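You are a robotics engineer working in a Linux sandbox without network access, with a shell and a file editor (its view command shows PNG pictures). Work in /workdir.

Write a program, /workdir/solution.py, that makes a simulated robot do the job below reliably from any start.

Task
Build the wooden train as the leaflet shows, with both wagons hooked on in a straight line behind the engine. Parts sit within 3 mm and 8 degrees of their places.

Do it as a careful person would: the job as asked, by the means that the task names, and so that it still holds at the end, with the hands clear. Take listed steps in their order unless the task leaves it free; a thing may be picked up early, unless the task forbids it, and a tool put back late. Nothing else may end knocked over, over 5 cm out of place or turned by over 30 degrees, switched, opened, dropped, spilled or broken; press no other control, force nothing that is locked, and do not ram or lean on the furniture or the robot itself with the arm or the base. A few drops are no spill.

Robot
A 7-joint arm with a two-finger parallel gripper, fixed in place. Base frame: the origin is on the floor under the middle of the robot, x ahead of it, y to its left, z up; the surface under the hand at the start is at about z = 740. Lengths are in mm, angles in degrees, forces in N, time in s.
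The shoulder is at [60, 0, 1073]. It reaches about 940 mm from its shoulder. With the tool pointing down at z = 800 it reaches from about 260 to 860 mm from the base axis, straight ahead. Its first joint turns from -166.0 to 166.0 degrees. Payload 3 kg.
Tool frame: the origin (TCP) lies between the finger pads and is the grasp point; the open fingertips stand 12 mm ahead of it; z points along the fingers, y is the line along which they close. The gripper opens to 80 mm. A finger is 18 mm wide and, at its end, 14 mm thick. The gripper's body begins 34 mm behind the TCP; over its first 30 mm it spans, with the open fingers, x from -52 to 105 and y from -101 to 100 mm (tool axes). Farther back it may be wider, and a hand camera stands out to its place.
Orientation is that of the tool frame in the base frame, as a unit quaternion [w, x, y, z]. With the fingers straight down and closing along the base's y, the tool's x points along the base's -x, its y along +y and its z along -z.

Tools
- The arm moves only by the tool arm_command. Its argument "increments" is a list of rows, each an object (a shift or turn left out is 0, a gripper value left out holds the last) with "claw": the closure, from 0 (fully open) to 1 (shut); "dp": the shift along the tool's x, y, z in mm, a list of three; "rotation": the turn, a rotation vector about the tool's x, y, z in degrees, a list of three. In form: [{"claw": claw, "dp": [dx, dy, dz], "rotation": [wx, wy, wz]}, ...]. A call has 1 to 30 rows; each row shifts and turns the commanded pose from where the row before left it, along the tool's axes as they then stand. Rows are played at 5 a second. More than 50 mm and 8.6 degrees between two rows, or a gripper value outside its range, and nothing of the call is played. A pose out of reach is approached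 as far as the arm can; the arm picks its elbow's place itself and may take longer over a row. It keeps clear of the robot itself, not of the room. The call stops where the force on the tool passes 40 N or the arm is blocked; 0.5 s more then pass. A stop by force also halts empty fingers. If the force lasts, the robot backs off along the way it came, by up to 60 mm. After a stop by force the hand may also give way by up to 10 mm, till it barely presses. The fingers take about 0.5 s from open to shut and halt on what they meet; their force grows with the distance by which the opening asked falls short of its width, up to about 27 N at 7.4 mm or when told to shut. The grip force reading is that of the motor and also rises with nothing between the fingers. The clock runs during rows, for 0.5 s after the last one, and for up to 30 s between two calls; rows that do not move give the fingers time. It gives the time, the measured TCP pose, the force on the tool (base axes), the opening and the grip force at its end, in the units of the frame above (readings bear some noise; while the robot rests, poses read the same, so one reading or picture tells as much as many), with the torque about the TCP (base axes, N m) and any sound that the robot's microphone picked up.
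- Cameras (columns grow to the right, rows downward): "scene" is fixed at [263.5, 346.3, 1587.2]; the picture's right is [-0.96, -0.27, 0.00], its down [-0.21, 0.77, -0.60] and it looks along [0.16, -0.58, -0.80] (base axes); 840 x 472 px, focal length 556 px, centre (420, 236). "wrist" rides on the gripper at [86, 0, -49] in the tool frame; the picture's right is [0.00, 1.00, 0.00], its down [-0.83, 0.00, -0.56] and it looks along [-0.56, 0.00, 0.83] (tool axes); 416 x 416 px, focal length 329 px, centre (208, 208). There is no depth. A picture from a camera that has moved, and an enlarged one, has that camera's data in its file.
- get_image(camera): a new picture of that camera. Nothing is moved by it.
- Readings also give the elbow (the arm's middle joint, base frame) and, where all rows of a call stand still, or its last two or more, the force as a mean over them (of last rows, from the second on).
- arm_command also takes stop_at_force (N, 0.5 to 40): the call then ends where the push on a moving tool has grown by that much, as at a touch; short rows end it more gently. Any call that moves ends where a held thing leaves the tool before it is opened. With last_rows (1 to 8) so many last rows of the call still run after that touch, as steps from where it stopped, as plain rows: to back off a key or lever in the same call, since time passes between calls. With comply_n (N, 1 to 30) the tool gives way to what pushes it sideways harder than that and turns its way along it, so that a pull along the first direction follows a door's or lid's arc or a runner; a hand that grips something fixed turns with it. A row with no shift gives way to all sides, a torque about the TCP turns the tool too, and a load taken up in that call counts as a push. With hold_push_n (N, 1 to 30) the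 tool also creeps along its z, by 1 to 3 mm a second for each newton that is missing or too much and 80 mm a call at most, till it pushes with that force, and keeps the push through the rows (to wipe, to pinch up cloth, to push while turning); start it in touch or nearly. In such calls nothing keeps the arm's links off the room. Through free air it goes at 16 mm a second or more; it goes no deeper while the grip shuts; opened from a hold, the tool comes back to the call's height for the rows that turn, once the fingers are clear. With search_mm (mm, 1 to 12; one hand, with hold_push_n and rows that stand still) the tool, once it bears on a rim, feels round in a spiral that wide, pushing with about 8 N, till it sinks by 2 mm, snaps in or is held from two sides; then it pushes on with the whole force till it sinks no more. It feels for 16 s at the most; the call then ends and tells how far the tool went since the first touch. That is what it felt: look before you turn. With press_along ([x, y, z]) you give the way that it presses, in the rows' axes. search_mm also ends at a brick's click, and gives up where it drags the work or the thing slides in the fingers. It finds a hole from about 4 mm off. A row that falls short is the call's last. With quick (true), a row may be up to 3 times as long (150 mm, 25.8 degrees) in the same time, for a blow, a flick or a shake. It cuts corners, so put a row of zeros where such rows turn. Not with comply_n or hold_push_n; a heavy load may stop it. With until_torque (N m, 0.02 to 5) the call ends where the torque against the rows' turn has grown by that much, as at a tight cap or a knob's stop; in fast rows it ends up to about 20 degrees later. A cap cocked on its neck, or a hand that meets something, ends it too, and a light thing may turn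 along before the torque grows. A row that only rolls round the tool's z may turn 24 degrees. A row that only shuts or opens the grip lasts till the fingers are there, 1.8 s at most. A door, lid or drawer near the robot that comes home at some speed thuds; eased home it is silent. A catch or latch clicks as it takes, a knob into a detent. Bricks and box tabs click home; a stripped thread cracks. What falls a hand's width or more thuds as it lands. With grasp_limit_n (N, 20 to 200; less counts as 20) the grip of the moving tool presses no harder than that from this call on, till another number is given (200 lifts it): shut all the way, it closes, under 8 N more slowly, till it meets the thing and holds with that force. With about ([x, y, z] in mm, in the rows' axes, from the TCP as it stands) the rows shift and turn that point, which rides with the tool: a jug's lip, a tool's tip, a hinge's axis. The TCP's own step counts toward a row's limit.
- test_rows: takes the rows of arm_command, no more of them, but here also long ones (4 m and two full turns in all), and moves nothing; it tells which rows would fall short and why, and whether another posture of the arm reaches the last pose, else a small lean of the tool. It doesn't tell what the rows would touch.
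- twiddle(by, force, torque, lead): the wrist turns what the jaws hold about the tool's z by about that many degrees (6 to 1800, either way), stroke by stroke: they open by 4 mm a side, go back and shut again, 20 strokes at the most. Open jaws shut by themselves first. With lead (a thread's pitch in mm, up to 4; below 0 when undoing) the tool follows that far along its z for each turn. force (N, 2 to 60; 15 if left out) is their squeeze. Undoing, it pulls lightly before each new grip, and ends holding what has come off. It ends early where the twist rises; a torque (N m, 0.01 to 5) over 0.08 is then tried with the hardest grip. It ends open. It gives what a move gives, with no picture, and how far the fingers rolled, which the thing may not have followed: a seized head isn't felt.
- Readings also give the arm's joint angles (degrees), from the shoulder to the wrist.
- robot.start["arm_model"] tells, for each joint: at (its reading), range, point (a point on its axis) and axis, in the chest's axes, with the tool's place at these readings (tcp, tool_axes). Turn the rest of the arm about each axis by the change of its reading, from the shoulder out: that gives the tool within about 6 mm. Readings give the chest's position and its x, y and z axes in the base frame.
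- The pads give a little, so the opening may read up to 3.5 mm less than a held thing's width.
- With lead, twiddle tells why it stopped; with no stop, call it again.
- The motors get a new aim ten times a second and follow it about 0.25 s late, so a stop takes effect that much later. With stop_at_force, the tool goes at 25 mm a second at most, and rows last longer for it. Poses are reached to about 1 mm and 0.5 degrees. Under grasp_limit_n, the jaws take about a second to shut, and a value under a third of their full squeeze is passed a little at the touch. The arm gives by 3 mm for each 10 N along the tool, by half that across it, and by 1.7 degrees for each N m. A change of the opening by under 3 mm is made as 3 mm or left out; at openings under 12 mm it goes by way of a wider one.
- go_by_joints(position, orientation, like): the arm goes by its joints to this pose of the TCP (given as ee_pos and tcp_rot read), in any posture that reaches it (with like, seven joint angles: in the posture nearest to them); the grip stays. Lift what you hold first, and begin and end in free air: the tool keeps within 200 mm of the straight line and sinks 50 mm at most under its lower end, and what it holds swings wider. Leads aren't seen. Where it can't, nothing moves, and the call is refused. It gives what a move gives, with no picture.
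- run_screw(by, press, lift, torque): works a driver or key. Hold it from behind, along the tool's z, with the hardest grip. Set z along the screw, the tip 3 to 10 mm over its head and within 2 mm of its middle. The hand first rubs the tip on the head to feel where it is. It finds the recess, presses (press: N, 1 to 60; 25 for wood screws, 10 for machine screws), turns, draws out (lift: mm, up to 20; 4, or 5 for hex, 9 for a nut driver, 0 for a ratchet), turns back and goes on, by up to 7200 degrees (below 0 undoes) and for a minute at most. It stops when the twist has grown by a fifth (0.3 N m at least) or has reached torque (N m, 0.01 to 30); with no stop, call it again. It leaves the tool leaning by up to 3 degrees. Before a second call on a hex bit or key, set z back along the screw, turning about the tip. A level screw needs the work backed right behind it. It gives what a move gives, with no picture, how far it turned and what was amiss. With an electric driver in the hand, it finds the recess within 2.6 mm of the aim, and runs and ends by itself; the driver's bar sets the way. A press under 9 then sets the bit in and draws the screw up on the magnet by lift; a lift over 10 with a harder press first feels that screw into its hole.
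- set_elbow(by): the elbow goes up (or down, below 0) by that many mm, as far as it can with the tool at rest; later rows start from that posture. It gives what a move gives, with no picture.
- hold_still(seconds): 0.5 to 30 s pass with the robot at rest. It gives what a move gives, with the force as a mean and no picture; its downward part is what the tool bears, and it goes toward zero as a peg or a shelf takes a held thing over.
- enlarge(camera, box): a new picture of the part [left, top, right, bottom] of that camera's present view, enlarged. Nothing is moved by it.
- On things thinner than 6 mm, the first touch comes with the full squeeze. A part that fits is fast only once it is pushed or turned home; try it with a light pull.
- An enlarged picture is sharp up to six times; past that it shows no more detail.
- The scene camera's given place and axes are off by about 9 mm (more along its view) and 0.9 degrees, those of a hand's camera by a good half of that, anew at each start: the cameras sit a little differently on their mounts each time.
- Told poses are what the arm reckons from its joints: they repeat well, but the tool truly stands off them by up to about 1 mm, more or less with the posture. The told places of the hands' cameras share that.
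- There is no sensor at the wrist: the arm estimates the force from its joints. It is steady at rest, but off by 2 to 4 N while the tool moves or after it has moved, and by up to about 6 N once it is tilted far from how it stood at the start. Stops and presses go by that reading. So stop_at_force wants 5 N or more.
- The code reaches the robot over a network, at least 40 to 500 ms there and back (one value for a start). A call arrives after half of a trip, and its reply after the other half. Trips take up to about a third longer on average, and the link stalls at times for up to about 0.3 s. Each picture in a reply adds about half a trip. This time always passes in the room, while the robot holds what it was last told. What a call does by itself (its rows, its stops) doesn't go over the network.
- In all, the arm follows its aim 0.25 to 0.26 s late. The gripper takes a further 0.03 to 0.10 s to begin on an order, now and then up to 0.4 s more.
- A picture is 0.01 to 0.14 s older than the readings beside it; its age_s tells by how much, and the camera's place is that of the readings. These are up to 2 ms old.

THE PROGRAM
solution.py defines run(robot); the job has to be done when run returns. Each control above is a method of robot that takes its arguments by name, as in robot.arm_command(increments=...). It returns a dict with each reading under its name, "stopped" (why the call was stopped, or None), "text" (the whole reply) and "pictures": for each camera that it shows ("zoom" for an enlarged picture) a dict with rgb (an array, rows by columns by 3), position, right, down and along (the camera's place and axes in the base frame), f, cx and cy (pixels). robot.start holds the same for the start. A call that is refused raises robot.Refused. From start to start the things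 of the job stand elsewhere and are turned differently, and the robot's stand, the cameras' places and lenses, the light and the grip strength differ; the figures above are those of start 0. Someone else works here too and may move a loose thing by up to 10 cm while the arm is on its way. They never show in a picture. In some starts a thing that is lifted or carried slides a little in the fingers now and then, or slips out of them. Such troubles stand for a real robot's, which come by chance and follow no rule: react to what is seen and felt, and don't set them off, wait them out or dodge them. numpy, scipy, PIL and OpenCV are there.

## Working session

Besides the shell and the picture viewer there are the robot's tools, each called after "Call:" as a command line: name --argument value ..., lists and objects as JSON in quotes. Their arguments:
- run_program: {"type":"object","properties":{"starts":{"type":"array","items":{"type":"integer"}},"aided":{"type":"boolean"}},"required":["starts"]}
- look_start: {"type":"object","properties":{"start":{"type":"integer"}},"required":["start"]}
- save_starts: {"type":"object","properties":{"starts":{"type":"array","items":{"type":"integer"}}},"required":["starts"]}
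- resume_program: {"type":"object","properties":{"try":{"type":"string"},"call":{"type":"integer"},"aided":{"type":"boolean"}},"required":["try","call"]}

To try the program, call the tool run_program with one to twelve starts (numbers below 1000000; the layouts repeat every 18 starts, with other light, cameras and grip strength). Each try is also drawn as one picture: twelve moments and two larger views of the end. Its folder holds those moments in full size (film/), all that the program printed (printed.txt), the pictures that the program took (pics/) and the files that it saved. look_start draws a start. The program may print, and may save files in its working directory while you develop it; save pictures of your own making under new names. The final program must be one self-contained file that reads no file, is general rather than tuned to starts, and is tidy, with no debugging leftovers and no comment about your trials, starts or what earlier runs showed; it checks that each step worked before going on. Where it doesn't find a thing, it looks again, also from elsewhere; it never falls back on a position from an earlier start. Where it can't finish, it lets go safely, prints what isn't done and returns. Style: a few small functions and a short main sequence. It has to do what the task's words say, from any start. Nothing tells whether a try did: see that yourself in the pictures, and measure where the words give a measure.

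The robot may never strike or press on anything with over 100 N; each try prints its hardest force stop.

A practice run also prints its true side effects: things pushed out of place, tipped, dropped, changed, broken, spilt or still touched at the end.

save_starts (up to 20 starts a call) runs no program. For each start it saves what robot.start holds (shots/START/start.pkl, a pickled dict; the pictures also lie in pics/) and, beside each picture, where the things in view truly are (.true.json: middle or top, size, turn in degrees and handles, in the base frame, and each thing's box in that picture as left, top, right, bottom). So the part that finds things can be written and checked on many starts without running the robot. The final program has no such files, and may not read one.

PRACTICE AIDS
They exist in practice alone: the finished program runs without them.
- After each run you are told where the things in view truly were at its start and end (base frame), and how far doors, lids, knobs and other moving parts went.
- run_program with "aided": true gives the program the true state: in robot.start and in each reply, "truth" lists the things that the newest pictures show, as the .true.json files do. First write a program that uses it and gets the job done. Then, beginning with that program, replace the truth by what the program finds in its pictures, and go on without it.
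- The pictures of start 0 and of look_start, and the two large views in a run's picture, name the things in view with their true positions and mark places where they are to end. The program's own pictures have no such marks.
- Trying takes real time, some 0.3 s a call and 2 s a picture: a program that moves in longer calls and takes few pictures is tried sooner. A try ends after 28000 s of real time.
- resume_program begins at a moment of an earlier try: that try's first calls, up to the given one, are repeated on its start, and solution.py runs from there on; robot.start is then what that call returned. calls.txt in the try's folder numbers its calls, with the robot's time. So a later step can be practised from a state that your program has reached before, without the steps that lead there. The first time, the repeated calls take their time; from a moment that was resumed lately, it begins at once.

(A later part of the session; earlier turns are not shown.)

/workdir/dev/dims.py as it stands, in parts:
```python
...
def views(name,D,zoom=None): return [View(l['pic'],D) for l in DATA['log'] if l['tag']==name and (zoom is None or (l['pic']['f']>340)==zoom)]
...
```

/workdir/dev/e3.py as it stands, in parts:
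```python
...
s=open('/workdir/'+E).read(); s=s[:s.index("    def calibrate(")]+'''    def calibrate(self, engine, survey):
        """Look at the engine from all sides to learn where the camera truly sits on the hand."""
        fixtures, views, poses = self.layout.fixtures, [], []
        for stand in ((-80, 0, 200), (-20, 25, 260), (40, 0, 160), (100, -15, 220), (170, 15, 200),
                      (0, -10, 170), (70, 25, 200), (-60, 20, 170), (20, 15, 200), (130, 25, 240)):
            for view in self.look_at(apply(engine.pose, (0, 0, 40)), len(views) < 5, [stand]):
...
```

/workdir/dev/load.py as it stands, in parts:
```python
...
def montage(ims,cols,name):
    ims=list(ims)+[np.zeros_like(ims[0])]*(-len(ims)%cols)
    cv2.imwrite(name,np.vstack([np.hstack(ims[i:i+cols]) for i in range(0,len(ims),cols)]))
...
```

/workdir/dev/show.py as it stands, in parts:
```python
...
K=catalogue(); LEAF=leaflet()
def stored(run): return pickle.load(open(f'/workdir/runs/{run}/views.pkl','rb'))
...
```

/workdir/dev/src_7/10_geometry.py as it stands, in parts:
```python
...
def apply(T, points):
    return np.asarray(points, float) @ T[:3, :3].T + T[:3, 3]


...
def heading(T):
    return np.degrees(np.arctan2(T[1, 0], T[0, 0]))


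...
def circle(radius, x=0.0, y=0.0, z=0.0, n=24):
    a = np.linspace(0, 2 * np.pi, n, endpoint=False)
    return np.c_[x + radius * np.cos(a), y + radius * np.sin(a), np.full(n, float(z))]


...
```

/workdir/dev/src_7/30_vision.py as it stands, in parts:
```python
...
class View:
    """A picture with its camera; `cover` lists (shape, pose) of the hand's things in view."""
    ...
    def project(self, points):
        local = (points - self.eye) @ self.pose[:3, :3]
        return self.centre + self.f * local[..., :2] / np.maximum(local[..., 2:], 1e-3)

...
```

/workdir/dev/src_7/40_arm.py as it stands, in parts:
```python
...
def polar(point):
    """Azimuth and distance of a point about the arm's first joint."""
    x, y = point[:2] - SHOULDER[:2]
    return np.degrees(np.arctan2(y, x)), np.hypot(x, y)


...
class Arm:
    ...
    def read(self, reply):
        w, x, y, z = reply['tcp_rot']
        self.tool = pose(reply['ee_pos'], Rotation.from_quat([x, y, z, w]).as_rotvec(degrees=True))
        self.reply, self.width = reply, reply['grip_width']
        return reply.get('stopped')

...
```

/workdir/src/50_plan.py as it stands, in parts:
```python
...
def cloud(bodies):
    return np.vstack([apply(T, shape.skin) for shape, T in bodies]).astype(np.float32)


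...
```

```bash
cd /workdir; cat src/00_head.py src/40_arm.py src/60_eyes.py
```

```text
"""Builds the wooden train of the leaflet.

Every part is a small geometric model that is found by its colour and then fitted to the edges
in the wrist camera's pictures. Grasps are planned against those models, the part's seat in the
fingers and its place on the train are measured before each insertion, and each step is looked
at before the next begins. Lengths are in mm, angles in degrees, poses are 4x4 matrices.
"""
from collections import namedtuple
from contextlib import suppress
from functools import lru_cache
from itertools import chain, islice, product

import cv2
import numpy as np
from numpy.linalg import inv, norm
from scipy.optimize import least_squares
from scipy.spatial import ConvexHull, cKDTree
from scipy.spatial.transform import Rotation

TABLE = 740.0
SHOULDER = np.array([60.0, 0.0, 1073.0])
UP = np.array([0.0, 0.0, 1.0])
COLOURS = ('table', 'red', 'orange', 'wood', 'yellow', 'green', 'teal', 'blue', 'white', 'black')


class Trouble(Exception):
    """A step that did not work out."""


class NoWay(Trouble):
    """A pose that the hand cannot get to."""




# ---------------------------------------------------------------- the arm

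FLANGE, LINK = 207.0, 88.0  # from the TCP back to the last joint, and from there to the wrist
ROW = 49.5, 8.5  # the most that one row may shift and turn
LEEWAY = 3.0  # how far a move under way may pass the limits that a plan has to keep


def polar(point):
    """Azimuth and distance of a point about the arm's first joint."""
    x, y = point[:2] - SHOULDER[:2]
    return np.degrees(np.arctan2(y, x)), np.hypot(x, y)


def hand_pose(azimuth, radius, z, roll=0.0, lean_out=0.0, lean_aside=0.0):
    """A tool pose in polar terms. At roll 0 the camera is on the side of the base."""
    leaning = pose((radius, 0, z), (lean_aside, -lean_out, 0))
    return shift(*SHOULDER[:2]) @ spin(z=azimuth) @ leaning @ spin(z=roll) @ spin(y=180)


def hand_terms(T):
    """The inverse of hand_pose."""
    azimuth, radius = polar(T[:3, 3])
    local = spin(z=-azimuth) @ T @ spin(y=180)
    axis = np.cross((0, 0, 1), local[:3, 2])
    lean = unit(axis) * np.degrees(np.arctan2(norm(axis), local[2, 2]))
    roll = wrap(heading(spin(*-lean) @ local) - 45) + 45
    return np.array([azimuth, radius, T[2, 3], roll, -lean[1], lean[0]])


def posture(T):
    """Joint angles with the elbow on top, and the wrist's place as seen from the shoulder."""
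    x, y, z = T[:3, :3].T
    flange = wrist = T[:3, 3] - FLANGE * z - SHOULDER
    upper, lower = 326.6, 392.8
    for _ in range(4):
        span, out = norm(wrist), unit(wrist * (1, 1, 0))
        rise = np.arcsin(wrist[2] / span)
        beta, gamma = (np.arccos(np.clip((a * a + span ** 2 - b * b) / (2 * a * span), -1, 1))
                       for a, b in ((upper, lower), (lower, upper)))
        pitch = rise - gamma - np.radians(12.1)
        forearm = np.cos(pitch) * out + np.sin(pitch) * UP
        under, left = np.sin(pitch) * out - np.cos(pitch) * UP, np.array([-out[1], out[0], 0])
        way = -1 if z @ under < -abs(z @ left) else 1
        swivel = np.arctan2(way * z @ left, max(way * z @ under, 0.2 - abs(z @ left)))
        hinge = np.cos(swivel) * left - np.sin(swivel) * under
        turn = np.arctan2(-hinge @ x, hinge @ y)
        wrist = flange + LINK * (np.cos(turn) * x + np.sin(turn) * y)
    joints = np.degrees([np.arctan2(wrist[1], wrist[0]), -rise - beta, 0, beta + gamma, swivel,
                         way * np.arccos(forearm @ z), -turn]) + (0, 75.4, 0, 26.7, 0, 0, 0)
    joints[6] = wrap(joints[6] + 45) - 45
    return joints, wrist


def strain(T, leeway=0.0):
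    """0 for an easy pose, rising toward the arm's limits, infinite beyond them."""
    joints, wrist = posture(T)
    span, roll, swivel = norm(wrist), abs(joints[6] + 45), abs(joints[4])
    if max(span - 718, joints[3] - 169, (swivel - 85) / 5, -20 - joints[5], roll - 158,
           (between(T[:3, 2], -UP) - 63.5) / 2) > leeway:
        return np.inf
    return sum(max(0, excess) for excess in (span - 685, joints[3] - 160, (swivel - 45) / 2,
                                             -joints[5], (roll - 120) / 5))


def paced(route, length, angle, speed):
    """Poses of route(0..1), one a row, with a soft start and end; speed is in mm a row."""
    rows = max(length / speed, angle / min(7.5, speed / 3), 1)
    start = np.arange(1, int(min(2, rows / 2)) + 1)
    steps = np.r_[start, np.full(int(np.ceil(rows)) - len(start), len(start) + 1), start[::-1]]
    return [route(s) for s in np.cumsum(steps) / steps.sum()]


def line(a, b, speed=40):
    way, turn = np.split(twist(inv(a) @ b), 2)
    return paced(lambda s: a @ pose(s * way, s * turn), norm(way), norm(turn), speed)


def arc(a, b, speed=40):
    """Like line, but round the base, so that the wrist's roll stays within its range."""
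    start, end = hand_terms(a), hand_terms(b)
    for terms, last_joint in ((start, posture(a)[0][6]), (end, posture(b)[0][6])):
        terms[3] = wrap(terms[3] + last_joint) - last_joint
    step = end - start
    length = norm([np.radians(step[0]) * max(start[1], start[1] + step[1]), step[1], step[2]])
    angle = norm([abs(step[0] + step[3]) + 0.3 * abs(step[0]), *step[4:]])
    return paced(lambda s: hand_pose(*(start + s * step)), length, 1.1 * angle, speed)


class Arm:
    """The robot's controls, in terms of tool poses; `aim` is the commanded pose."""

    def __init__(self, robot):
        self.robot, self.opening, self.adrift = robot, 80.0, False
        self.read(robot.start)
        self.aim = self.tool

    def read(self, reply):
        w, x, y, z = reply['tcp_rot']
        self.tool = pose(reply['ee_pos'], Rotation.from_quat([x, y, z, w]).as_rotvec(degrees=True))
        self.reply, self.width = reply, reply['grip_width']
        return reply.get('stopped')

    def follow(self, poses, rest=0, **options):
        """Play the poses; returns why the arm stopped early, if it did."""
        poses = [T for a, b in zip([self.aim] + poses, poses)
                 for T in ([b] if np.all(np.less(differ(a, b), ROW)) else line(a, b))]
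        pairs = list(zip([self.aim] + poses, poses))
        steps = [twist(inv(a) @ b) for a, b in pairs]
        rows = [{'dp': s[:3].tolist(), 'rotation': s[3:].tolist()} for s in steps] + [{}] * rest
        self.aim = poses[-1]
        for chunk in np.array_split(rows, -(-len(rows) // 30)):
            stopped = self.read(self.robot.arm_command(increments=list(chunk), **options))
            if stopped:
                way = [T for a, b in pairs for T in line(a, b, 0.3)]
                self.aim, self.adrift = min(way, key=lambda T: sum(differ(T, self.tool))), True
                return stopped
        return None

    def catch_up(self, T):
        """Reckon from the pose T at which the tool rests, if that is not where it was sent."""
        if differ(self.aim, T)[0] > 1.6:
            self.aim, self.adrift = T, True

    def move(self, T, speed=40, rest=0, **options):
        return self.follow(line(self.aim, T, speed), rest, **options)

    def rub(self, way, force):
        """Go that way in touch with something, and keep pressing on it."""
        poses = [self.aim] * 3 + line(self.aim, shift(*way) @ self.aim, 4)
        stopped = self.follow(poses, hold_push_n=force)
        self.aim, self.adrift = self.tool, True
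        return stopped

    def jump(self, T):
        """Go to a pose in free air by the joints, ending with the elbow on top."""
        x, y, z, w = Rotation.from_matrix(T[:3, :3]).as_quat().tolist()
        try:
            stopped = self.read(self.robot.go_by_joints(
                position=T[:3, 3].tolist(), orientation=[w, x, y, z], like=posture(T)[0].tolist()))
        except self.robot.Refused:
            return self.follow(arc(self.aim, T), rest=1)
        self.aim, self.adrift = self.tool if stopped else T, bool(stopped)
        return stopped

    def jaws(self, opening):
        self.opening = float(np.clip(opening, 0, 80))
        if self.read(self.robot.arm_command(increments=[{'claw': 1 - self.opening / 80}])):
            self.aim, self.adrift = self.tool, True

    def picture(self):
        return self.robot.get_image(camera='wrist')['pictures']['wrist']

    def enlargement(self, box):
        return self.robot.enlarge(camera='wrist', box=box)['pictures']['zoom']


# ---------------------------------------------------------------- keeping track of things

class Hand:
    """The arm with its camera and what it holds, moving among the things of a layout."""

    def __init__(self, robot):
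        self.arm, self.layout = Arm(robot), Layout()
        self.sample = robot.start['pictures']['wrist']
        self.mount = inv(self.arm.tool) @ View(self.sample).told
        self.correction, self.tint = np.eye(4), None
        self.held, self.anchor, self.unsure = None, None, False
        overview = View(robot.start['pictures']['scene'])
        self.middle = polar(overview.ground(overview.centre))[0]

    @property
    def hold(self):
        """The held thing's pose in the tool frame."""
        return inv(self.held.grasp.tool)

    def view(self, picture, width):
        view = View(picture, self.correction, tint=self.tint)
        view.tool = view.told @ inv(self.mount)
        view.cover = [(hand_shape(round(width)), view.tool)]
        if self.held:
            self.measure_hold(view)
            view.cover.append(self.held.body)
        return view

    def look(self):
        return self.view(self.arm.picture(), self.arm.width)

    def take(self, thing, grasp):
        """Shut the fingers on a thing."""
        self.arm.jaws(0)
        width = self.arm.width
        if not 4 < width < grasp.width + 6:
            self.arm.jaws(grasp.opening)
            raise Trouble(f'the fingers missed the {thing.name}')
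        self.held, self.anchor, self.unsure = thing, inv(self.arm.tool) @ thing.pose, False
        self.anchor[1, 3] = inv(grasp.tool)[1, 3] + grasp.aside
        width = grasp.width if width > grasp.width - 5 else width
        thing.grasp, thing.perched = Grasp(inv(self.anchor), width, play=grasp.play), False

    @property
    def dropped(self):
        return self.held and self.arm.width < 0.6 * self.held.grasp.width

    def measure_hold(self, view):
        """Measure how the held thing sits in the fingers: as it was taken, unless it has slid."""
        held, blockers = self.held, self.layout.bodies()
        if self.dropped:
            raise Trouble(f'the {held.name} has left the fingers')
        held.pose = view.tool @ self.hold
        shown, bare = (visible_edges(*held.body, view, bodies)[1] for bodies in (blockers, []))
        if shown < (0.6 if held.shape.radius > 30 else 0.9) * bare:
            return
        axes = spin(z=heading(spin(z=-90) @ view.tool @ spin(z=90)))

        def attempt(x, z, tilt, twirl, spread):
            start = view.tool @ spin(y=tilt) @ self.anchor @ spin(z=twirl)
            T, support, _ = fit(held.shape, shift(*axes[:3, :3] @ (x, 0, z)) @ start, [view],
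                                blockers, spread, axes, (4, 3, 2, 1.5, 1, 0.7, 0.7))
            return support - 0.002 * norm((x, z, tilt, twirl), 1), T

        support, T = attempt(0, 0, 0, 0, (0.1, 1, 0.5, 0.3, 0.3, 1))
        moved = max(differ(view.tool @ self.anchor, T)) > 2
        if support < 0.7 or moved:
            twirls = (0, 8, -8, 16, -16, 24, -24) if held.grasp.width < 12 else (0,)
            starts = product((0, 6, -6), (0, -6, -12), (0, 10, -10), twirls)
            slid, there = max((attempt(*start, (0.3, 1, 3, 0.5, 4, len(twirls) ** 0.7))
                               for start in starts), key=lambda entry: entry[0])
            if slid > 0.5 and (slid > support + 0.08 or moved):
                support, T, self.anchor = slid, there, inv(view.tool) @ there
        self.unsure = support < 0.5
        if not self.unsure:
            held.pose, held.grasp.tool = T, inv(T) @ view.tool

    def let_go(self):
        self.arm.jaws(self.held.grasp.opening)
        self.held.grasp = self.held = None

    def boxes(self):
        """The hand and what it holds."""
        boxes = hand_boxes(max(self.arm.width, self.arm.opening))
        return np.vstack([boxes, bounds(self.held.shape, self.hold)]) if self.held else boxes

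    def fits(self, T, least):
        clear = room(cloud(self.layout.bodies()), T, self.boxes(), least).min() >= least
        return clear and np.isfinite(strain(T))

    def check(self, stopped):
        if stopped:
            raise Trouble(f'the arm stopped: {stopped}')

    def travel(self, T):
        way = route(self.arm.aim, T, cloud(self.layout.bodies()), self.boxes())
        self.check(self.arm.follow(way, rest=1))
        if self.arm.adrift or abs(self.arm.reply['joint angles'][2]) > 25:
            self.check(self.arm.jump(T))

    def close_in(self, T):
        """Go to a pose near by: straight if that is free, else across first and then down."""
        start, level = self.arm.aim, raised(T, self.arm.aim[2, 3] - T[2, 3])
        direct = line(start, T, 25)
        free = level[2, 3] < T[2, 3] + 30 or all(self.fits(step, 5) for step in direct[:-2])
        way = direct if free else line(start, level) + line(level, T, 25)
        self.check(self.arm.follow(way, rest=1))

    def rise(self, height):
        """Go straight up till the hand and what it holds are that high above the table."""
        start = self.arm.aim
        end = aloft(start, start[2, 3] + TABLE + height - lowest(start, self.boxes()))
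        if end[2, 3] > start[2, 3] + 5:
            self.check(self.arm.move(end, 20))

    def viewpoint(self, point, distance, roll, lean):
        """The tool pose, leaning about the fingers' line, from which the camera sees a point:
        in the middle of its picture, or in a corner that the held thing leaves free."""
        T = hand_pose(*polar(point), point[2], roll) @ spin(y=lean)
        ray = np.array((0.4, -0.4, 1.2) if self.held else (0, 0, 1))
        return T @ shift(*-apply(self.mount, distance * ray))

    def sight(self, thing, T):
        """The share of a thing's edges that the camera would see with the tool at T."""
        view = View(self.sample, cover=[(hand_shape(round(self.arm.width)), T)])
        view.pose = T @ self.mount @ self.correction
        view.cover += [(self.held.shape, T @ self.hold)] if self.held else []
        return visible_edges(*thing.body, view, self.layout.bodies(thing))[1]

    def vantage(self, thing, T):
        """A free tool pose not far over T from which a thing shows well."""
        forward, toward = (unit(v * (1, 1, 0)) for v in (-T[:3, 0], thing.pose[:3, 3] - T[:3, 3]))
        offsets = [35 * forward, 0 * forward, 70 * forward] + [d * toward for d in (60, 110, 160)]
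        offsets += [130 * toward + aside * np.cross(UP, toward) for aside in (-80, 80)]
        stands = [raised(shift(*offset) @ T, rise) for rise in (65, 110) for offset in offsets]
        merits = [min(self.sight(thing, stand), 0.6) - differ(stand, T)[0] / 1500 - 0.002 * i
                  if self.fits(stand, 15) else -9 for i, stand in enumerate(stands)]
        return stands[np.argmax(merits)]

    def look_at(self, point, count, stands):
        """Views of a point from the first few free ones of the stands (roll, lean, distance)."""
        views = []
        for roll, lean, distance in stands:
            T = self.viewpoint(point, distance, roll, lean)
            if len(views) < count and lowest(T, self.boxes()) > TABLE + 100 and self.fits(T, 25):
                with suppress(NoWay):
                    self.travel(T)
                    views.append(self.look())
        return views

    def locate(self, thing, views):
        """Measure where a thing is, near to where it was."""
        blockers = self.layout.bodies(thing)
        if thing.perched:
            score, T = presence(thing, thing.pose, views, blockers, (1, 1, 0.5, 1, 1, 1))
        else:
            score, T = standing(thing, views, blockers)
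        if score is not None and score < 0.52:
            self.layout.lose(thing)
            raise Trouble(f'the {thing.name} is not where it was')
        thing.pose = right_way_up(thing.kind, T, views, blockers, 1)

    def glimpse(self, thing, view):
        """Refine the pose of a thing of which only a corner shows."""
        T, support, _ = fit(*thing.body, [view], self.layout.bodies(thing), flat(1, 0.3),
                            reaches=(3, 2, 1.5, 1))
        if support > 0.7:
            thing.pose = T

    def watch(self, view):
        """See that no loose thing has come to stand near the hand. Black may be a shadow."""
        layout = self.layout
        colours = {thing.kind.colour for thing in layout.things if thing.loose} - {'black'}
        for place in strangers(view, colours, layout.bodies()) if colours else ():
            if (norm(place[:2] - view.tool[:2, 3]) < 170 and layout.outside(place[None, :2])[0] < 0
                    and norm(cloud(layout.fixtures)[:, :2] - place[:2], axis=1).min() > 25):
                raise Trouble('something is in the way')

    def seats(self, carrier):
        """For each part of a vehicle: the part, its seat, and the bodies that may hide it."""
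        bodies = self.layout.bodies(carrier) + [(carrier.kind.shape, carrier.pose)]
        return [(part, carrier.pose @ seat,
                 bodies + [(p.shape, carrier.pose @ s) for p, s in carrier.load if p is not part])
                for part, seat in carrier.load]

    def in_order(self, carrier, view):
        """Does the view leave no doubt about those parts of a vehicle that it shows?"""
        scores = [at_home(part, seat, [view], others) for part, seat, others in self.seats(carrier)]
        return all(score is None or score > 0.6 for score in scores)

    def inspect(self, carrier):
        """Measure a vehicle from several sides, and see that its parts sit in their seats."""
        side = heading(carrier.pose) - polar(carrier.pose[:3, 3])[0] + 90
        rolls = sorted(((side + turn + 135) % 360 - 135 for turn in (0, 180, 50, 230, -50, 130)),
                       key=lambda roll: abs(np.sin(np.radians(roll - side))))
        views = self.look_at(apply(carrier.pose, (0, 0, 50)), 3,
                             [(roll, lean, 210) for lean in (0, 25) for roll in rolls])
        self.locate(carrier, views or [self.look()])
        self.layout.unchecked.remove(carrier)
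        for part, seat, others in self.seats(carrier):
            T = whereabouts(part, seat, views, others)
            if T is not seat:
                print(f'Trouble: the {part.name} is not in its seat.')
                self.layout.detach(part, carrier)
                if T is not None:
                    self.layout.found(part, T, perched=True)
        for step in self.layout.kinks():
            wagon = self.layout.placed[step]
            if wagon.name == 'milk wagon' or not wagon.load:
                print(f'Trouble: the {wagon.name} is not hooked on in line.')
                self.layout.unhook(step)

    def lean(self, part, seat, blockers):
        """A part's lean toward its seat's y and its pose, measured in an enlarged picture."""
        view, middle = View(self.sample), apply(seat, part.shape.centre + 5 * UP)
        view.pose = self.arm.tool @ self.mount @ self.correction
        half = int(27 * view.scale(middle))
        at = view.project(middle).clip(half, view.size - half).astype(int)
        picture = self.arm.enlargement(np.r_[at - half, at + half].tolist())
        view = View(picture, self.correction, [(hand_shape(round(self.arm.width)), self.arm.tool)])
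        fits = [fit(part.shape, T, [view], blockers, (1, 1, 0.3, 10, 0.3, 0.1), seat,
                    (2.5, 2, 1.5, 1, 0.7, 0.5, 0.4, 0.3)) for T in rocked(part, seat)]
        T, support, _ = max(fits, key=lambda entry: entry[1])
        if support < 0.3 or not seated(part, T, seat):
            self.layout.doubt(*self.layout.named('engine'))
            raise Trouble(f'the {part.name} does not show in its seat')
        return -twist(inv(seat) @ T)[3], T

    def sweep(self, span):
        """Pictures of the table from high up, in two arcs round the base."""
        side, pictures = (1 if polar(self.arm.aim[:3, 3])[0] < self.middle else -1), []
        for radius, lean, step, way in ((400, -30, 25, side), (620, -14, 15, -side)):
            for azimuth in np.linspace(-span, span, 1 + round(2 * span / step)):
                T = hand_pose(self.middle + way * azimuth, radius, 1060, 0, lean)
                if self.arm.aim[2, 3] < 1000:
                    self.travel(T)
                else:
                    self.check(self.arm.jump(T))
                pictures.append((self.arm.picture(), self.arm.width))
        if self.tint is None:
            self.tint = commonest_tint([picture for picture, _ in pictures])
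        return [self.view(*entry) for entry in pictures]

    def calibrate(self, engine, survey):
        """Look at the engine from all sides to learn where the camera truly sits on the hand."""
        fixtures, views, poses = self.layout.fixtures, [], []
        for stand in ((-80, 0, 200), (-20, 25, 260), (40, 0, 160), (100, -15, 220), (170, 15, 200),
                      (0, -10, 170), (70, 25, 200), (-60, 20, 170), (20, 15, 200), (130, 25, 240)):
            for view in self.look_at(apply(engine.pose, (0, 0, 40)), len(views) < 5, [stand]):
                rough = [T for T in guesses(engine, np.eye(4), view, open_pixels(view, fixtures))
                         if max(differ(T, engine.pose)) < 30]
                fits = [fit(engine.shape, T, [view], [], (5, 5, 3, 1, 1, 4), reaches=ROUGH)
                        for T in rough + [engine.pose]]
                T, support, _ = max(fits, key=lambda entry: entry[1])
                if support > 0.7:
                    views, poses = views + [view], poses + [T]
        if len(views) < 3:
            raise Trouble('the engine does not show from close by')
        T, correction, miss = reconcile(engine.shape, poses, views)
        if miss > 4:
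            raise Trouble('the views of the engine disagree')
        engine.pose, self.correction = calibrate(engine.shape, T, correction, views, fixtures)
        for view in survey:
            view.pose = view.told @ self.correction
        return views

    def spot(self, thing, views, rests, hints=()):
        """Note where a missing thing is, if the views show it."""
        blockers = self.layout.bodies()
        for score, T in find(thing, views, blockers, rests, hints)[:1]:
            if score > 0.55:
                self.layout.found(thing, right_way_up(thing.kind, T, views, blockers, T[2, 2]))
        return thing not in self.layout.missing

    def close_up(self, thing, place):
        stands = [(roll, lean, 170 + thing.shape.radius + back)
                  for back, lean, roll in product((0, 100), (5, 25, -15), (0, 90, -80, 170))]
        return self.look_at(place, 3, stands) or [self.look()]

    def search(self, thing, views):
        """Look from close by at the places where the views seem to show a missing thing."""
        rests = thing.kind.rests
        leads = [T for score, T in find(thing, views, self.layout.bodies(), rests) if score > 0.45]
        for _ in range(2):
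            if leads:
                place = apply(leads[0], thing.shape.centre)
                if self.spot(thing, self.close_up(thing, place), rests, leads[:1]):
                    return
                leads = [T for T in leads if norm(apply(T, thing.shape.centre) - place) > 40]

    def search_anyhow(self, thing, views):
        """Look for a missing part that lies on other things, or in an unusual way."""
        layout, blockers = self.layout, self.layout.bodies()
        places = np.vstack([cloud([t.body for t in layout.things if not t.grasp]) + 11 * UP,
                            np.insert(layout.grid(-60), 2, TABLE + 20, 1)])
        peak = colour_peak(thing.kind.colour, places, views, blockers)
        near = np.vstack([places[norm(places - peak, axis=1) < 40], peak])
        fits = list(askew(thing, near, self.close_up(thing, peak), blockers))
        if fits:
            layout.found(thing, max(fits, key=lambda entry: entry[0])[1], perched=True)

    def survey(self, span):
        """Find the leaflet and the parts."""
        self.layout = layout = Layout()
        views = self.sweep(span)
        layout.fixtures.append((leaflet(), find_leaflet(leaflet(), views)))
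        if not self.spot(layout.missing[0], views, [np.eye(4)]):
            raise Trouble('cannot find the engine')
        views += self.calibrate(layout.things[0], views)
        stand = find_leaflet(leaflet(), views)
        layout.fixtures[-1] = leaflet(5), stand
        for thing in list(layout.missing):
            self.spot(thing, views, [np.eye(4)])
        corners = apply(stand, [(0, -210, 0), (0, 210, 0)])
        points = np.vstack([cloud([thing.body for thing in layout.things]), corners])
        layout.area = ConvexHull(points[:, :2])

    def review(self, point):
        """Look round a point, and then farther afield, till every part is accounted for.

        A long search is left for when the hand is empty.
        """
        layout, views = self.layout, []
        for span in (0, 45, 75):
            views += self.sweep(span) if span else self.look_at(point, 3, (
                (0, 15, 340), (70, 20, 340), (-70, 20, 340), (0, 0, 340), (140, 30, 340)))
            for thing in [t for t in layout.things if t is not self.held]:
                blockers = layout.bodies(thing)
                frees = [open_pixels(view, blockers) for view in views]
                score, shown = likeness(thing.kind.colour, *thing.body, views, frees, blockers)
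                if thing.perched or shown > 0.5 and score < 0.55:
                    layout.lose(thing)
            for thing in list(layout.missing):
                self.search(thing, views)
            for thing in [t for t in layout.lacking if span and not t.load]:
                self.search_anyhow(thing, views)
            if not layout.lacking or span and self.held:
                return
        raise Trouble(f'cannot find: {", ".join(thing.name for thing in layout.lacking)}')
```

```bash
cd /workdir; cat src/10_geometry.py; cat dev/t_plan.py dev/t_state.py dev/l.sh dev/s.sh dev/rb.sh; ls dev
```

```text
# ---------------------------------------------------------------- poses

def pose(position=(0, 0, 0), turn=(0, 0, 0)):
    """A 4x4 pose from a position and a rotation vector in degrees."""
    T = np.eye(4)
    T[:3, :3] = Rotation.from_rotvec(turn, degrees=True).as_matrix()
    T[:3, 3] = position
    return T


def shift(x=0.0, y=0.0, z=0.0):
    return pose((x, y, z))


def spin(x=0.0, y=0.0, z=0.0):
    return pose(turn=(x, y, z))


def raised(T, height):
    return shift(z=height) @ T


def apply(T, points):
    return np.asarray(points, float) @ T[:3, :3].T + T[:3, 3]


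def twist(T):
    """Position and rotation vector of a pose, as six numbers."""
    return np.r_[T[:3, 3], Rotation.from_matrix(T[:3, :3]).as_rotvec(degrees=True)]


def heading(T):
    return np.degrees(np.arctan2(T[1, 0], T[0, 0]))


def levelled(T):
    """The nearest pose that stands upright on the table."""
    return pose((*T[:2, 3], TABLE), (0, 0, heading(T)))


def differ(a, b):
    """Distance and angle between two poses."""
    step = twist(inv(a) @ b)
    return norm(step[:3]), norm(step[3:])


def between(a, b):
    """The angle between two unit vectors."""
    return np.degrees(np.arccos(np.clip(a @ b, -1, 1)))


def wrap(angle):
    return (angle + 180.0) % 360.0 - 180.0


def unit(v):
    return v / np.maximum(norm(v, axis=-1, keepdims=True), 1e-9)


# ---------------------------------------------------------------- shapes

def circle(radius, x=0.0, y=0.0, z=0.0, n=24):
    a = np.linspace(0, 2 * np.pi, n, endpoint=False)
    return np.c_[x + radius * np.cos(a), y + radius * np.sin(a), np.full(n, float(z))]


def lathe(profile, x=0.0, y=0.0, n=24):
    """Corners of a turned solid whose profile is a list of (radius, height)."""
    return np.vstack([circle(r, x, y, z, n) for r, z in profile])


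def box(xs, ys, zs, bevel=0.0):
    corners = np.array(list(product(xs, ys, zs)), float)
    inward = np.sign(corners.mean(0) - corners) * bevel
    return np.vstack([corners + inward * (1 - axis) for axis in np.eye(3)])


class Shape:
    """A union of coloured convex solids, with the rims of its holes."""

    def __init__(self, solids, rims=()):
        self.colours = [colour for colour, _ in solids]
        self.rims = list(rims)
        hulls = [ConvexHull(corners) for _, corners in solids]
        self.corners = [hull.points[hull.vertices] for hull in hulls]
        self.planes = [np.unique(hull.equations.round(5), axis=0).astype(np.float32)
                       for hull in hulls]
        edges = [self._edges(hull) for hull in hulls] + [self._rim(rim) for rim in self.rims]
        self.edge, self.tangent, self.left, self.right = (np.vstack(e) for e in zip(*edges))
        self.sharp = np.sum(self.left * self.right, 1) < 0.3
        self.sharp |= np.all(self.left == self.right, 1)
        self.skin, solid = self._skin(hulls)
        self.paint = np.array([COLOURS.index(colour) for colour in self.colours])[solid]
        self.centre = (self.skin.min(0) + self.skin.max(0)) / 2
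        self.radius = norm(self.skin - self.centre, axis=1).max()

    @staticmethod
    def _edges(hull):
        """Points along the hull's edges, their directions and the two faces' normals."""
        normals, spacing, rows = hull.equations[:, :3], max(1.5, hull.area ** 0.5 / 100), []
        for i, j in product(range(len(normals)), range(3)):
            k = hull.neighbors[i, j]
            if k > i and normals[i] @ normals[k] < 0.9999:
                a, b = hull.points[np.delete(hull.simplices[i], j)]
                n = int(norm(b - a) / spacing) + 1
                rows += [(a + (b - a) * (s + 0.5) / n, b - a, normals[i], normals[k])
                         for s in range(n)]
        points, along, left, right = np.array(rows).transpose(1, 0, 2)
        return points, unit(along), left, right

    @staticmethod
    def _rim(rim):
        points, facing = rim
        normals = np.tile([0.0, 0.0, facing], (len(points), 1))
        return points, unit(np.roll(points, -1, 0) - np.roll(points, 1, 0)), normals, normals

    @staticmethod
    def _skin(hulls):
        """An even scatter of points over the surface, and the solids that they lie on."""
        points, solids, spacing = [], [], max(3.0, max(hull.area for hull in hulls) ** 0.5 / 50)
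        for solid, hull in enumerate(hulls):
            for corners in hull.points[hull.simplices]:
                n = int(norm(corners - np.roll(corners, 1, 0), axis=1).max() / spacing) + 1
                i, j = np.triu_indices(n + 1)
                points.append(np.c_[i, j - i, n - j] @ corners / n)
                solids += [solid] * len(i)
        points = np.vstack(points)
        _, first = np.unique((points / spacing).round(), axis=0, return_index=True)
        return points[first], np.array(solids)[first]

    def joined(self, bodies):
        """This shape with other (shape, pose) bodies fixed to it."""
        bodies = [(self, np.eye(4))] + bodies
        return Shape([(colour, apply(T, corners)) for shape, T in bodies
                      for colour, corners in zip(shape.colours, shape.corners)],
                     [(apply(T, rim), facing) for shape, T in bodies for rim, facing in shape.rims])

    def hides(self, points, eye, margin=0.3):
        """Which points (shape's frame) are hidden from the eye by this shape?"""
        hidden = np.zeros(len(points), bool)
        rays = (points - eye).astype(np.float32)
        for planes, corners in zip(self.planes, self.corners):
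            middle = corners.mean(0)
            aside = norm(np.cross(unit(rays), middle - eye), axis=1)
            near = np.flatnonzero(aside < norm(corners - middle, axis=1).max() + abs(margin))
            height = (planes[:, :3] @ eye + planes[:, 3] + margin).astype(np.float32)
            slope = rays[near] @ planes[:, :3].T
            t = -height / np.where(slope == 0, np.float32(1e-9), slope)
            enter = np.where(slope < 0, t, 0).max(1)
            hidden[near] |= enter < np.where(slope >= 0, t, 1).min(1).clip(max=1)
        return hidden
exec(open('/workdir/dev/load.py').read())
LEAF=leaflet()
def make(n):
    L=Layout(); K=L.kinds
    F=pickle.load(open(f'dev/found{n}.pkl','rb'))
    truth=json.load(open(f'shots/{n}/pics/000_scene.true.json'))['things']
    L.things=[Thing(NAMES[t['name']],K[NAMES[t['name']]],true_pose(t)) for t in truth if t['name'] in NAMES]+[Thing('lamp',K['lamp'],F[-1]),Thing('spare plank',K['spare plank'],F[-11])]
    L.area=ConvexHull(np.vstack([cloud([t.body for t in L.things])[:,:2],apply(F[0],[(0,-210,0),(0,210,0)])[:,:2]]))
    L.fixtures.append((LEAF,F[0])); L.missing=[]
    return L
def lean(T): return np.degrees(np.arccos(np.clip(-T[2,2],-1,1)))
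def play(L,until=16,verbose=False):
    out=[]
    try:
      for it in range(30 if not verbose else 6):
        if not L.todo or L.todo[0]>=until: break
        m,final=L.next_move(); t=m.thing
        if not m.grasp: raise Trouble('no way '+t.name)
        pts=cloud(L.bodies(t)); A,B=raised(m.start@m.grasp.tool,45),raised(m.goal@m.grasp.tool,60); bx=np.vstack([m.grasp.boxes,bounds(t.shape,inv(m.grasp.tool))])
        for k,(p,q,b) in enumerate(((hand_pose(polar(A[:3,3])[0],500,950),raised(A,40),m.grasp.boxes),(A,B,bx))):
            try: route(p,q,pts,b)
            except NoWay: out.append(f'NOROUTE{k} {t.name}')
        a,b=lean(m.start@m.grasp.tool),lean(m.goal@m.grasp.tool)
        if not final: out.append(f'{"PARK" if m.grasp.width else "PUSH"} {t.name} {m.cost:.0f} t{a:.0f}/{b:.0f} r{t.kind.rest(m.goal)} l{180-lean(m.goal):.0f}')
        elif m.cost>35 or max(a,b)>1 or verbose: out.append(f'{t.name} {m.cost:.0f} t{a:.0f}/{b:.0f}')
        t.pose=t.kind.grounded(m.goal)
        if final:
            c=L.named(STEPS[L.todo[0]][1])[0]; L.attach(L.todo[0],t,c)
    except Trouble as e: out.append(f'TROUBLE {e}')
    return out
if __name__=='__main__':
  for n in map(int,sys.argv[1:]):
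    t0=time.time(); L=make(n); out=play(L)
    print(n,len(L.placed),' | '.join(out),f'{time.time()-t0:.0f}s',flush=True)
# t_state.py RUN n : rebuild the layout at stored view n and plan
__name__='x'; exec(open('/workdir/dev/show.py').read()); exec(open('/workdir/dev/t_plan.py').read())
def restore(run,n):
    S=stored(run); e=S[n-1 if n>0 else n]; L=Layout(); K=L.kinds; L.things=[]; L.missing=[]
    first=next(s for s in S if len(s['things'])>=16 or s is e)
    for name,T,load in e['things']:
        t=Thing(name,K[name],T); L.things.append(t)
        if load:
            t.bear([(Thing(p,K[p],T@s),s) for p,s in load])
            for p,s in t.load:
                i=next(i for i,st in enumerate(STEPS) if st[0]==p.name and norm(s[:3,3]-st[2])<1); L.placed[i]=p; p.loose=False
    for i,nm in ((5,'goods wagon'),(11,'milk wagon')):
        if L.named(nm) and not L.named(STEPS[i][1])[0].loose and norm(L.seat(i)[:2,3]-L.named(nm)[0].pose[:2,3])<10: L.placed[i]=L.named(nm)[0]; L.named(nm)[0].loose=False
    L.fixtures.append((LEAF,e['fix'][-1]))
    L.area=ConvexHull(np.vstack([cloud([(K[a].shape,T) for a,T,_ in first['things']])[:,:2],apply(e['fix'][-1],[(0,-210,0),(0,210,0)])[:,:2]]))
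    return L
#!/bin/sh
# l.sh RUN [from [to]] : condensed log
awk -v a=${2:-0} -v b=${3:-99999} '{n=substr($1,2)+0; if (n>=a && n<=b || substr($1,1,1)!="[") print}' /workdir/runs/$1/log.txt | sed 's/\.0\([],]\)/\1/g; s/-0\([],]\)/0/g; s/, /,/g; s/np.float64//g; s/  */ /g' | cut -c1-${W:-170}
#!/bin/sh
# s.sh RUN... : events only
for r in "$@"; do echo "== $r"; W=${W:-150} /workdir/dev/l.sh $r | grep -E "TROUBLE|ASTRAY|FINAL|SOUND|STOPPED|PARK|DRAG|LOST|lowered False|CRASH|Error|SLID" | grep -v "STOPPED arm_command the push\|grew by"; done
#!/bin/sh
# rb.sh RUN:CALL,RUN:CALL [short]
cd /workdir; (cat src/*.py dev/tail.py; echo "RUNS,SHORT='$1','$2'"; cat dev/resume_tail.py) > solution.py; python3 -m py_compile solution.py
D.npy
a.png
aim.py
b.png
build.sh
cb.sh
collect.py
colours.pkl
cyc.txt
cyc_tail.py
d1.py
d2.py
d3.py
dims.py
e1.py
e2.py
e3.py
e4.py
e5.py
e6.py
ed.py
err.py
exp_head.py
exp_tail.py
f1.png
f11.png
f1s.png
f2.png
fab83.py
found0.pkl
found1.pkl
found10.pkl
found11.pkl
found12.pkl
found2.pkl
found3.pkl
found4.pkl
found5.pkl
found6.pkl
found7.pkl
found9.pkl
g.py
head.py
l.sh
l0.png
l1.png
l2.png
l3.png
lay.py
lay0.png
lay1.png
lean_tail.py
load.py
m.py
nudge_head.py
nudge_tail.py
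o1
o1.py
o2
o2.py
o3.py
o_s
o_t
pops.py
queue.txt
rb.sh
resume_tail.py
s.sh
sb.sh
scenes0.png
scenes1.png
scenes2.png
show.py
solution_072.py
src_0
src_1
src_2
src_3
src_4
src_5
src_6
src_7
state.pkl
stats.py
straight.py
t4.py
t_78.py
t_88.py
t_ask.py
t_dbg.py
t_fall.py
t_find.py
t_find2.py
t_lamp.py
t_lane.py
t_lean.py
t_lean2.py
t_plan.py
t_play.py
t_ring.py
t_seat.py
t_slid.py
t_state.py
t_survey.py
t_throw.py
t_tip.py
t_where.py
t_where2.py
t_where3.py
t_x.py
tab.py
tail.py
tr.py
xb.sh
```

```bash
cd /workdir; python3 - <<'E'
import json
t=json.load(open('shots/8/pics/000_scene.true.json'))
print(t.keys())
for x in t['things']: print(x)
E
cat dev/load.py | head -30; sed -n '/^def leaflet/,/^def /p' src/20_parts.py; sed -n '/^def hand_boxes/,/^def /p' src/20_parts.py
```

```text
dict_keys(['time_s', 'things'])
{'name': 'toy engine', 'centre': [510.0, -129.0, 787.0], 'size': [145.0, 52.0, 71.0], 'yaw': -92.0, 'tilt': 0, 'foot_top_z': [752.0, 823.0], 'box': [375, 183, 432, 227]}
{'name': 'red boiler block', 'centre': [398.0, 8.0, 760.0], 'size': [70.0, 44.0, 40.0], 'yaw': -143.0, 'tilt': 0, 'foot_top_z': [740.0, 780.0], 'box': [316, 190, 339, 225]}
{'name': 'black chimney', 'centre': [598.0, 173.0, 762.0], 'size': [24.0, 24.0, 45.0], 'yaw': -175.0, 'tilt': 0, 'foot_top_z': [740.0, 785.0], 'box': [330, 120, 340, 137]}
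{'name': 'yellow steam dome', 'centre': [477.0, 67.0, 757.0], 'size': [22.0, 22.0, 34.0], 'yaw': 82.0, 'tilt': 0, 'foot_top_z': [740.0, 774.0], 'box': [328, 170, 338, 183]}
{'name': 'yellow cab block', 'centre': [639.0, -99.0, 762.0], 'size': [36.0, 50.0, 44.0], 'yaw': 92.0, 'tilt': 0, 'foot_top_z': [740.0, 784.0], 'box': [417, 153, 442, 184]}
{'name': 'black cab roof', 'centre': [638.0, 47.0, 748.0], 'size': [42.0, 54.0, 15.0], 'yaw': 84.0, 'tilt': 0, 'foot_top_z': [740.0, 755.0], 'box': [370, 137, 397, 158]}
{'name': 'goods wagon', 'centre': [515.0, -529.0, 788.0], 'size': [175.0, 52.0, 73.0], 'yaw': -129.0, 'tilt': 0, 'foot_top_z': [752.0, 825.0], 'box': [536, 260, 580, 336]}
{'name': 'orange long block', 'centre': [564.0, -265.0, 751.0], 'size': [72.0, 40.0, 22.0], 'yaw': -141.0, 'tilt': 0, 'foot_top_z': [740.0, 762.0], 'box': [457, 208, 477, 239]}
{'name': 'white round block', 'centre': [610.0, -175.0, 751.0], 'size': [34.0, 34.0, 22.0], 'yaw': 113.0, 'tilt': 0, 'foot_top_z': [740.0, 762.0], 'box': [440, 185, 455, 201]}
{'name': 'teal long block', 'centre': [291.0, -218.0, 751.0], 'size': [72.0, 40.0, 22.0], 'yaw': 32.0, 'tilt': 0, 'foot_top_z': [740.0, 762.0], 'box': [358, 274, 383, 310]}
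{'name': 'yellow round block', 'centre': [513.0, -357.0, 751.0], 'size': [34.0, 34.0, 22.0], 'yaw': 35.0, 'tilt': 0, 'foot_top_z': [740.0, 762.0], 'box': [479, 249, 495, 267]}
{'name': 'green plank', 'centre': [368.0, -107.0, 746.0], 'size': [110.0, 40.0, 12.0], 'yaw': 135.0, 'tilt': 0, 'foot_top_z': [740.0, 752.0], 'box': [331, 233, 382, 255]}
{'name': 'milk wagon', 'centre': [356.0, -455.0, 767.0], 'size': [175.0, 52.0, 30.0], 'yaw': -73.0, 'tilt': 0, 'foot_top_z': [752.0, 782.0], 'box': [439, 307, 526, 351]}
{'name': 'toy milk churn', 'centre': [394.0, -236.0, 763.0], 'size': [26.0, 26.0, 47.0], 'yaw': -85.0, 'tilt': 0, 'foot_top_z': [740.0, 787.0], 'box': [403, 250, 415, 272]}
{'name': 'toy milk churn', 'centre': [268.0, -507.0, 763.0], 'size': [26.0, 26.0, 47.0], 'yaw': 61.0, 'tilt': 0, 'foot_top_z': [740.0, 787.0], 'box': [470, 365, 485, 387]}
{'name': 'toy milk churn', 'centre': [643.0, -354.0, 763.0], 'size': [26.0, 26.0, 47.0], 'yaw': 2.0, 'tilt': 0, 'foot_top_z': [740.0, 787.0], 'box': [513, 208, 526, 228]}
import glob,pickle,json,time,sys,os
for f in sorted(glob.glob('/workdir/src/*.py')): exec(compile(open(f).read(),f,'exec'))
NAMES={'toy engine':'engine','red boiler block':'boiler','black chimney':'chimney','yellow steam dome':'dome','yellow cab block':'cab','black cab roof':'roof','goods wagon':'goods wagon','orange long block':'orange block','white round block':'white ring','teal long block':'teal block','yellow round block':'yellow ring','green plank':'plank','milk wagon':'milk wagon','toy milk churn':'churn','orange tail lamp':'lamp'}
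def true_pose(t): return pose((*t['centre'][:2],740),(0,0,t['yaw']))@shift({'toy engine':-14.5}.get(t['name'],0))
def overlay(view,bodies,k=1,blockers=True):
    im=cv2.resize(view.image[...,::-1].astype('u1'),None,fx=k,fy=k,interpolation=cv2.INTER_CUBIC)
    for i,(sh,T) in enumerate(bodies):
        ch,_=visible_edges(sh,T,view,[b for j,b in enumerate(bodies) if j!=i and blockers])
        for p in view.project(apply(T,sh.edge[ch])): cv2.circle(im,tuple(((p+0.5)*k*16-8).astype(int)),10,(255,0,255),-1,cv2.LINE_AA,4)
    return im
def montage(ims,cols,name):
    ims=list(ims)+[np.zeros_like(ims[0])]*(-len(ims)%cols)
    cv2.imwrite(name,np.vstack([np.hstack(ims[i:i+cols]) for i in range(0,len(ims),cols)]))
PAL=np.array([(128,128,128),(0,0,255),(0,128,255),(100,170,220),(0,255,255),(0,200,0),(200,200,0),(255,0,0),(255,255,255),(0,0,0)],'f4')
def show_colours(v):
    c=v.colours.copy(); c[3]*=0.9; c[0]*=0.9
    k=c.argmax(0); m=c.max(0)[...,None]
    return (PAL[k]*m+(1-m)*np.array([160,60,160])).astype('u1')
def survey_data(n): return pickle.load(open(f'/workdir/runs/008_start{n}/data.pkl','rb'))
def draw_layout(L,extra=(),S=0.6,tools=()):
    c=L.area.points.mean(0); im=np.full((600,700,3),170,'u1')
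    px=lambda p:np.c_[350-(p[:,1]-c[1])*S,300-(p[:,0]-c[0])*S].round().astype('i4')
    cv2.polylines(im,[px(L.area.points[L.area.vertices])],True,(0,0,0),1)
    for sh,T in L.bodies():
        for col,cs in sorted(zip(sh.colours,sh.corners),key=lambda x:x[1][:,2].max()): cv2.fillConvexPoly(im,cv2.convexHull(px(apply(T,cs))),PAL[COLOURS.index(col)].tolist())
    for sh,T in extra:
        for cs in sh.corners: cv2.polylines(im,[cv2.convexHull(px(apply(T,cs)))],True,(255,0,255),1)
    for T,bx in tools:
        for b in bx[:8]: cv2.polylines(im,[cv2.convexHull(px(apply(T,box(*b.T))))],True,(0,80,0),1)
    return im
def leaflet(margin=0):
    """The A3 sheet on its stand; x points from the middle of its foot to behind it."""
    sheet = box((-margin, 297), (-210, 210), (-2, 1 + margin))
    return Shape([('white', apply(spin(y=-60), sheet))])


class Kind:
    """What is known of a sort of part.

    turn:  the least turn about its upright axis that leaves it the same (0 if it is round).
    grips: (point, azimuths of the hand, width, cost) for each way to hold it upright.
    falls: (turn, heights on its axis at which to hold it) for each other way it can rest.
    lean:  how far it may lean when it is let go, and still settle upright.
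    rocks: the leans to the side that it can have in its seat.
    entry: the turns from its seat's heading at which it is best put in, if not just any.
    marks: (point, normal, way to the paint beside it) of dark spots that tell foot from top.
    """

    def __init__(self, colour, shape, turn, grips=(), falls=(), lean=14, rocks=(0,), entry=(),
                 marks=()):
        self.colour, self.shape, self.turn, self.grips = colour, shape, turn, grips
        self.falls, self.lean, self.rocks, self.entry, self.marks = falls, lean, rocks, entry, marks
        self.rests = [np.eye(4)] + [landed(shape, spin(*fall)) for fall, _ in falls]

    def rest(self, T):
        """The number of the rest that a pose is nearest to."""
        return int(np.argmax([rest[2, :3] @ T[2, :3] for rest in self.rests]))

    def flipped(self, T):
        """The pose T with foot and top changed over."""
        poses = [T @ landed(self.shape, spin(*turn)) for turn in (OVER, (0, 180, 0))]
        return max(poses, key=lambda P: self.rests[self.rest(P)][2, :3] @ P[2, :3])

    def righted(self, T):
        """The plainest of the poses that look like T: top upward, a round part leaning to +x."""
        corners, flip = np.vstack(self.shape.corners), self.flipped(np.eye(4))
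        if T[2, 2] < 0 and cKDTree(corners).query(apply(flip, corners))[0].max() < 0.5:
            T = T @ flip
        if self.turn:
            return T
        azimuth = np.degrees(np.arctan2(T[1, 2], T[0, 2]))
        return pose(T[:3, 3], (0, 0, azimuth)) @ spin(y=between(T[:3, 2], UP))

    def grounded(self, T):
        """The nearest pose that rests on the table."""
        rest = self.rests[self.rest(T)]
        return levelled(T @ inv(rest)) @ rest


ACROSS, ALONG, AROUND = (0, 180), (90, 270), tuple(range(0, 360, 15))
ON_SIDE, ON_END, OVER = (90, 0, 0), (0, 90, 0), (180, 0, 0)
TILTS = (0, 12, -12, 24, -24, 35, -35, 45, -45, 53)


def grips(azimuths, width, heights, x=0.0, cost=0.0):
def hand_boxes(opening):
    """The hand as boxes (low corner, high corner) in the tool frame; the fingers come first."""
    boxes = []
    for side in (-1, 1):
        boxes.append([(-9, 9), side * (opening / 2 + np.array([0, 14])), (-12, 12)])
        boxes.append([(-10.5, 10.5), side * (opening / 2 + np.array([6, 27])), (-34, -10)])
    boxes += [[(-22, 22), (-101, 101), (-58, -34)], [(-32, 32), (-104, 104), (-150, -58)],
              [(-53, -25), (-21, 21), (-90, -44)], [(70, 110), (-15, 15), (-80, -33)],
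              [(25, 80), (-8, 8), (-105, -60)], [(-55, 55), (-55, 55), (-260, -105)]]
    return np.sort(np.array(boxes, float), axis=2).transpose(0, 2, 1)


@lru_cache(maxsize=None)
def hand_shape(opening, pieces=4):
```

```bash
cd /workdir; cat > /tmp/t.py <<'E'
__name__='x'; exec(open('/workdir/dev/t_state.py').read())
import re
runs={}
for d in sorted(glob.glob('runs/*_start*/views.pkl')):
    r=d.split('/')[1]; n=int(r.split('start')[1])
    if n>=72: runs[n%18]=r
print(runs)
leafs={}
for l,r in runs.items():
    S=stored(r); e=next(s for s in S if len(s['things'])>=15)
    leafs[l]=e['fix'][-1]
pickle.dump(leafs,open('dev/leafs.pkl','wb'))
E
timeout 500 python3 /tmp/t.py; cat dev/show.py | head -20
```

```text
{0: '084_start90', 1: '083_start91', 2: '083_start92', 3: '083_start93', 4: '085_start94', 8: '085_start98', 9: '085_start99', 10: '067_start82', 11: '070_start83', 12: '068_start84', 13: '068_start85', 14: '068_start86', 15: '068_start87', 17: '082_start89', 5: '085_start95', 6: '085_start96', 7: '085_start97', 16: '082_start88'}
# show.py RUN n1 n2 ... : overlays of stored views (model as it was at the NEXT stored view)
exec(open('/workdir/dev/load.py').read())
K=catalogue(); LEAF=leaflet()
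def stored(run): return pickle.load(open(f'/workdir/runs/{run}/views.pkl','rb'))
def rebuild(S,n,after=True):
    e=S[n-1]; nx=S[min(n,len(S)-1)] if after else e
    v=View(dict(e['cam'],rgb=cv2.imdecode(e['rgb'],-1)),nx['D'],tint=nx['tint']); v.tool=v.told@inv(e['mount']); v.cover=[(hand_shape(round(e['width'])),v.tool)]
    B=[]
    for name,T,load in nx['things']:
        if name==e['held'] and (name!='churn' or norm(T[:3,3]-v.tool[:3,3])<120): continue
        B+=[(K[name].shape,T)]+[(K[p].shape,T@s) for p,s in load]
    H=(K[e['held']].shape,v.tool@(nx['hold'] if nx['held']==e['held'] else e['hold'])) if e['held'] else None
    return v,B,H,e
if __name__=='__main__' and len(sys.argv)>2:
    S=stored(sys.argv[1]); ims=[]; k=float(os.environ.get('K',1))
    for a in sys.argv[2:]:
        n=int(a.rstrip('rc')); v,B,H,e=rebuild(S,n)
        im=cv2.resize(show_colours(v),None,fx=k,fy=k) if a[-1]=='c' else overlay(v,[] if a[-1]=='r' else B+([H] if H else []),k)
        cv2.putText(im,a,(4,18),0,0.6,(0,255,255),2); ims.append(im)
    montage(ims,min(len(ims),int(os.environ.get('C',4))),'/workdir/dev/a.png')Traceback (most recent call last):
  File "/tmp/t.py", line 10, in <module>
    S=stored(r); e=next(s for s in S if len(s['things'])>=15)
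                   ~~~~^^^^^^^^^^^^^^^^^^^^^^^^^^^^^^^^^^^^^^
StopIteration
```

```bash
cd /workdir; cat > /tmp/t.py <<'E'
__name__='x'; exec(open('/workdir/dev/t_state.py').read())
runs={}
for d in sorted(glob.glob('runs/*_start*/views.pkl')):
    r=d.split('/')[1]; n=int(r.split('start')[1])
    if n>=72: runs.setdefault(n%18,[]).append(r)
F={}
for l,rs in runs.items():
  for r in rs[::-1]:
    S=stored(r); e=next((s for s in S if len(s['things'])>=18),None)
    if e: F[l]=(e['fix'][-1],e['things'],r); break
print({l:v[2] for l,v in F.items()})
pickle.dump(F,open('dev/layouts.pkl','wb'))
E
timeout 500 python3 /tmp/t.py
cat > /tmp/t2.py <<'E'
__name__='x'; exec(open('/workdir/dev/t_state.py').read())
F=pickle.load(open('dev/layouts.pkl','rb'))
ims=[]
for l in sorted(F):
    leaf,things,r=F[l]
    st=pickle.load(open(f'shots/{l}/start.pkl','rb')); v=View(st['pictures']['scene'])
    im=st['pictures']['scene']['rgb'][...,::-1].astype('u1').copy()
    P=np.vstack([cloud([(K[a].shape,T) for a,T,_ in things])[:,:2],apply(leaf,[(0,-210,0),(0,210,0)])[:,:2]])
    H=ConvexHull(P); V=P[H.vertices]
    for m,c in ((0,(0,255,0)),(100,(0,255,255)),(200,(0,0,255))):
        Q=(V[:,None]+circle(m)[None,:,:2]).reshape(-1,2); Q=Q[ConvexHull(Q).vertices]
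        cv2.polylines(im,[v.project(np.c_[Q,np.full(len(Q),740)]).round().astype('i4')],True,c,1,cv2.LINE_AA)
    cv2.putText(im,str(l),(8,28),0,0.9,(255,0,255),2)
    ims.append(im)
    print(l,np.round(leaf[:2,3]),round(heading(leaf)),np.round(polar(leaf[:3,3])))
for i in range(3): montage(ims[6*i:6*i+6],2,f'/workdir/dev/scenes{i}.png')
E
timeout 300 python3 /tmp/t2.py
```

```text
{0: '083_start90', 1: '083_start91', 2: '083_start92', 3: '083_start93', 4: '085_start94', 8: '085_start98', 9: '085_start99', 10: '067_start82', 11: '068_start83', 12: '068_start84', 13: '068_start85', 14: '068_start86', 15: '068_start87', 17: '082_start89', 5: '085_start95', 6: '085_start96', 7: '085_start97', 16: '082_start88'}
0 [ 744. -253.] 1 [-20. 729.]
1 [ 752. -207.] -2 [-17. 723.]
2 [640. 472.] 47 [ 39. 748.]
3 [713. 417.] 40 [ 33. 774.]
4 [ 742. -276.] 0 [-22. 735.]
5 [ 704. -121.] -5 [-11. 656.]
6 [546. 621.] 44 [ 52. 788.]
7 [599. 516.] 35 [ 44. 746.]
8 [ 687. -296.] 1 [-25. 694.]
9 [ 871. -191.] 0 [-13. 833.]
10 [ 752. -303.] -3 [-24. 756.]
11 [ 760. -133.] 1 [-11. 713.]
12 [583. 610.] 46 [ 49. 804.]
13 [793. 383.] 46 [ 28. 827.]
14 [645. 559.] 40 [ 44. 809.]
15 [644. 484.] 40 [ 40. 759.]
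16 [682. 464.] 44 [ 37. 776.]
17 [782. 410.] 47 [ 30. 831.]
```

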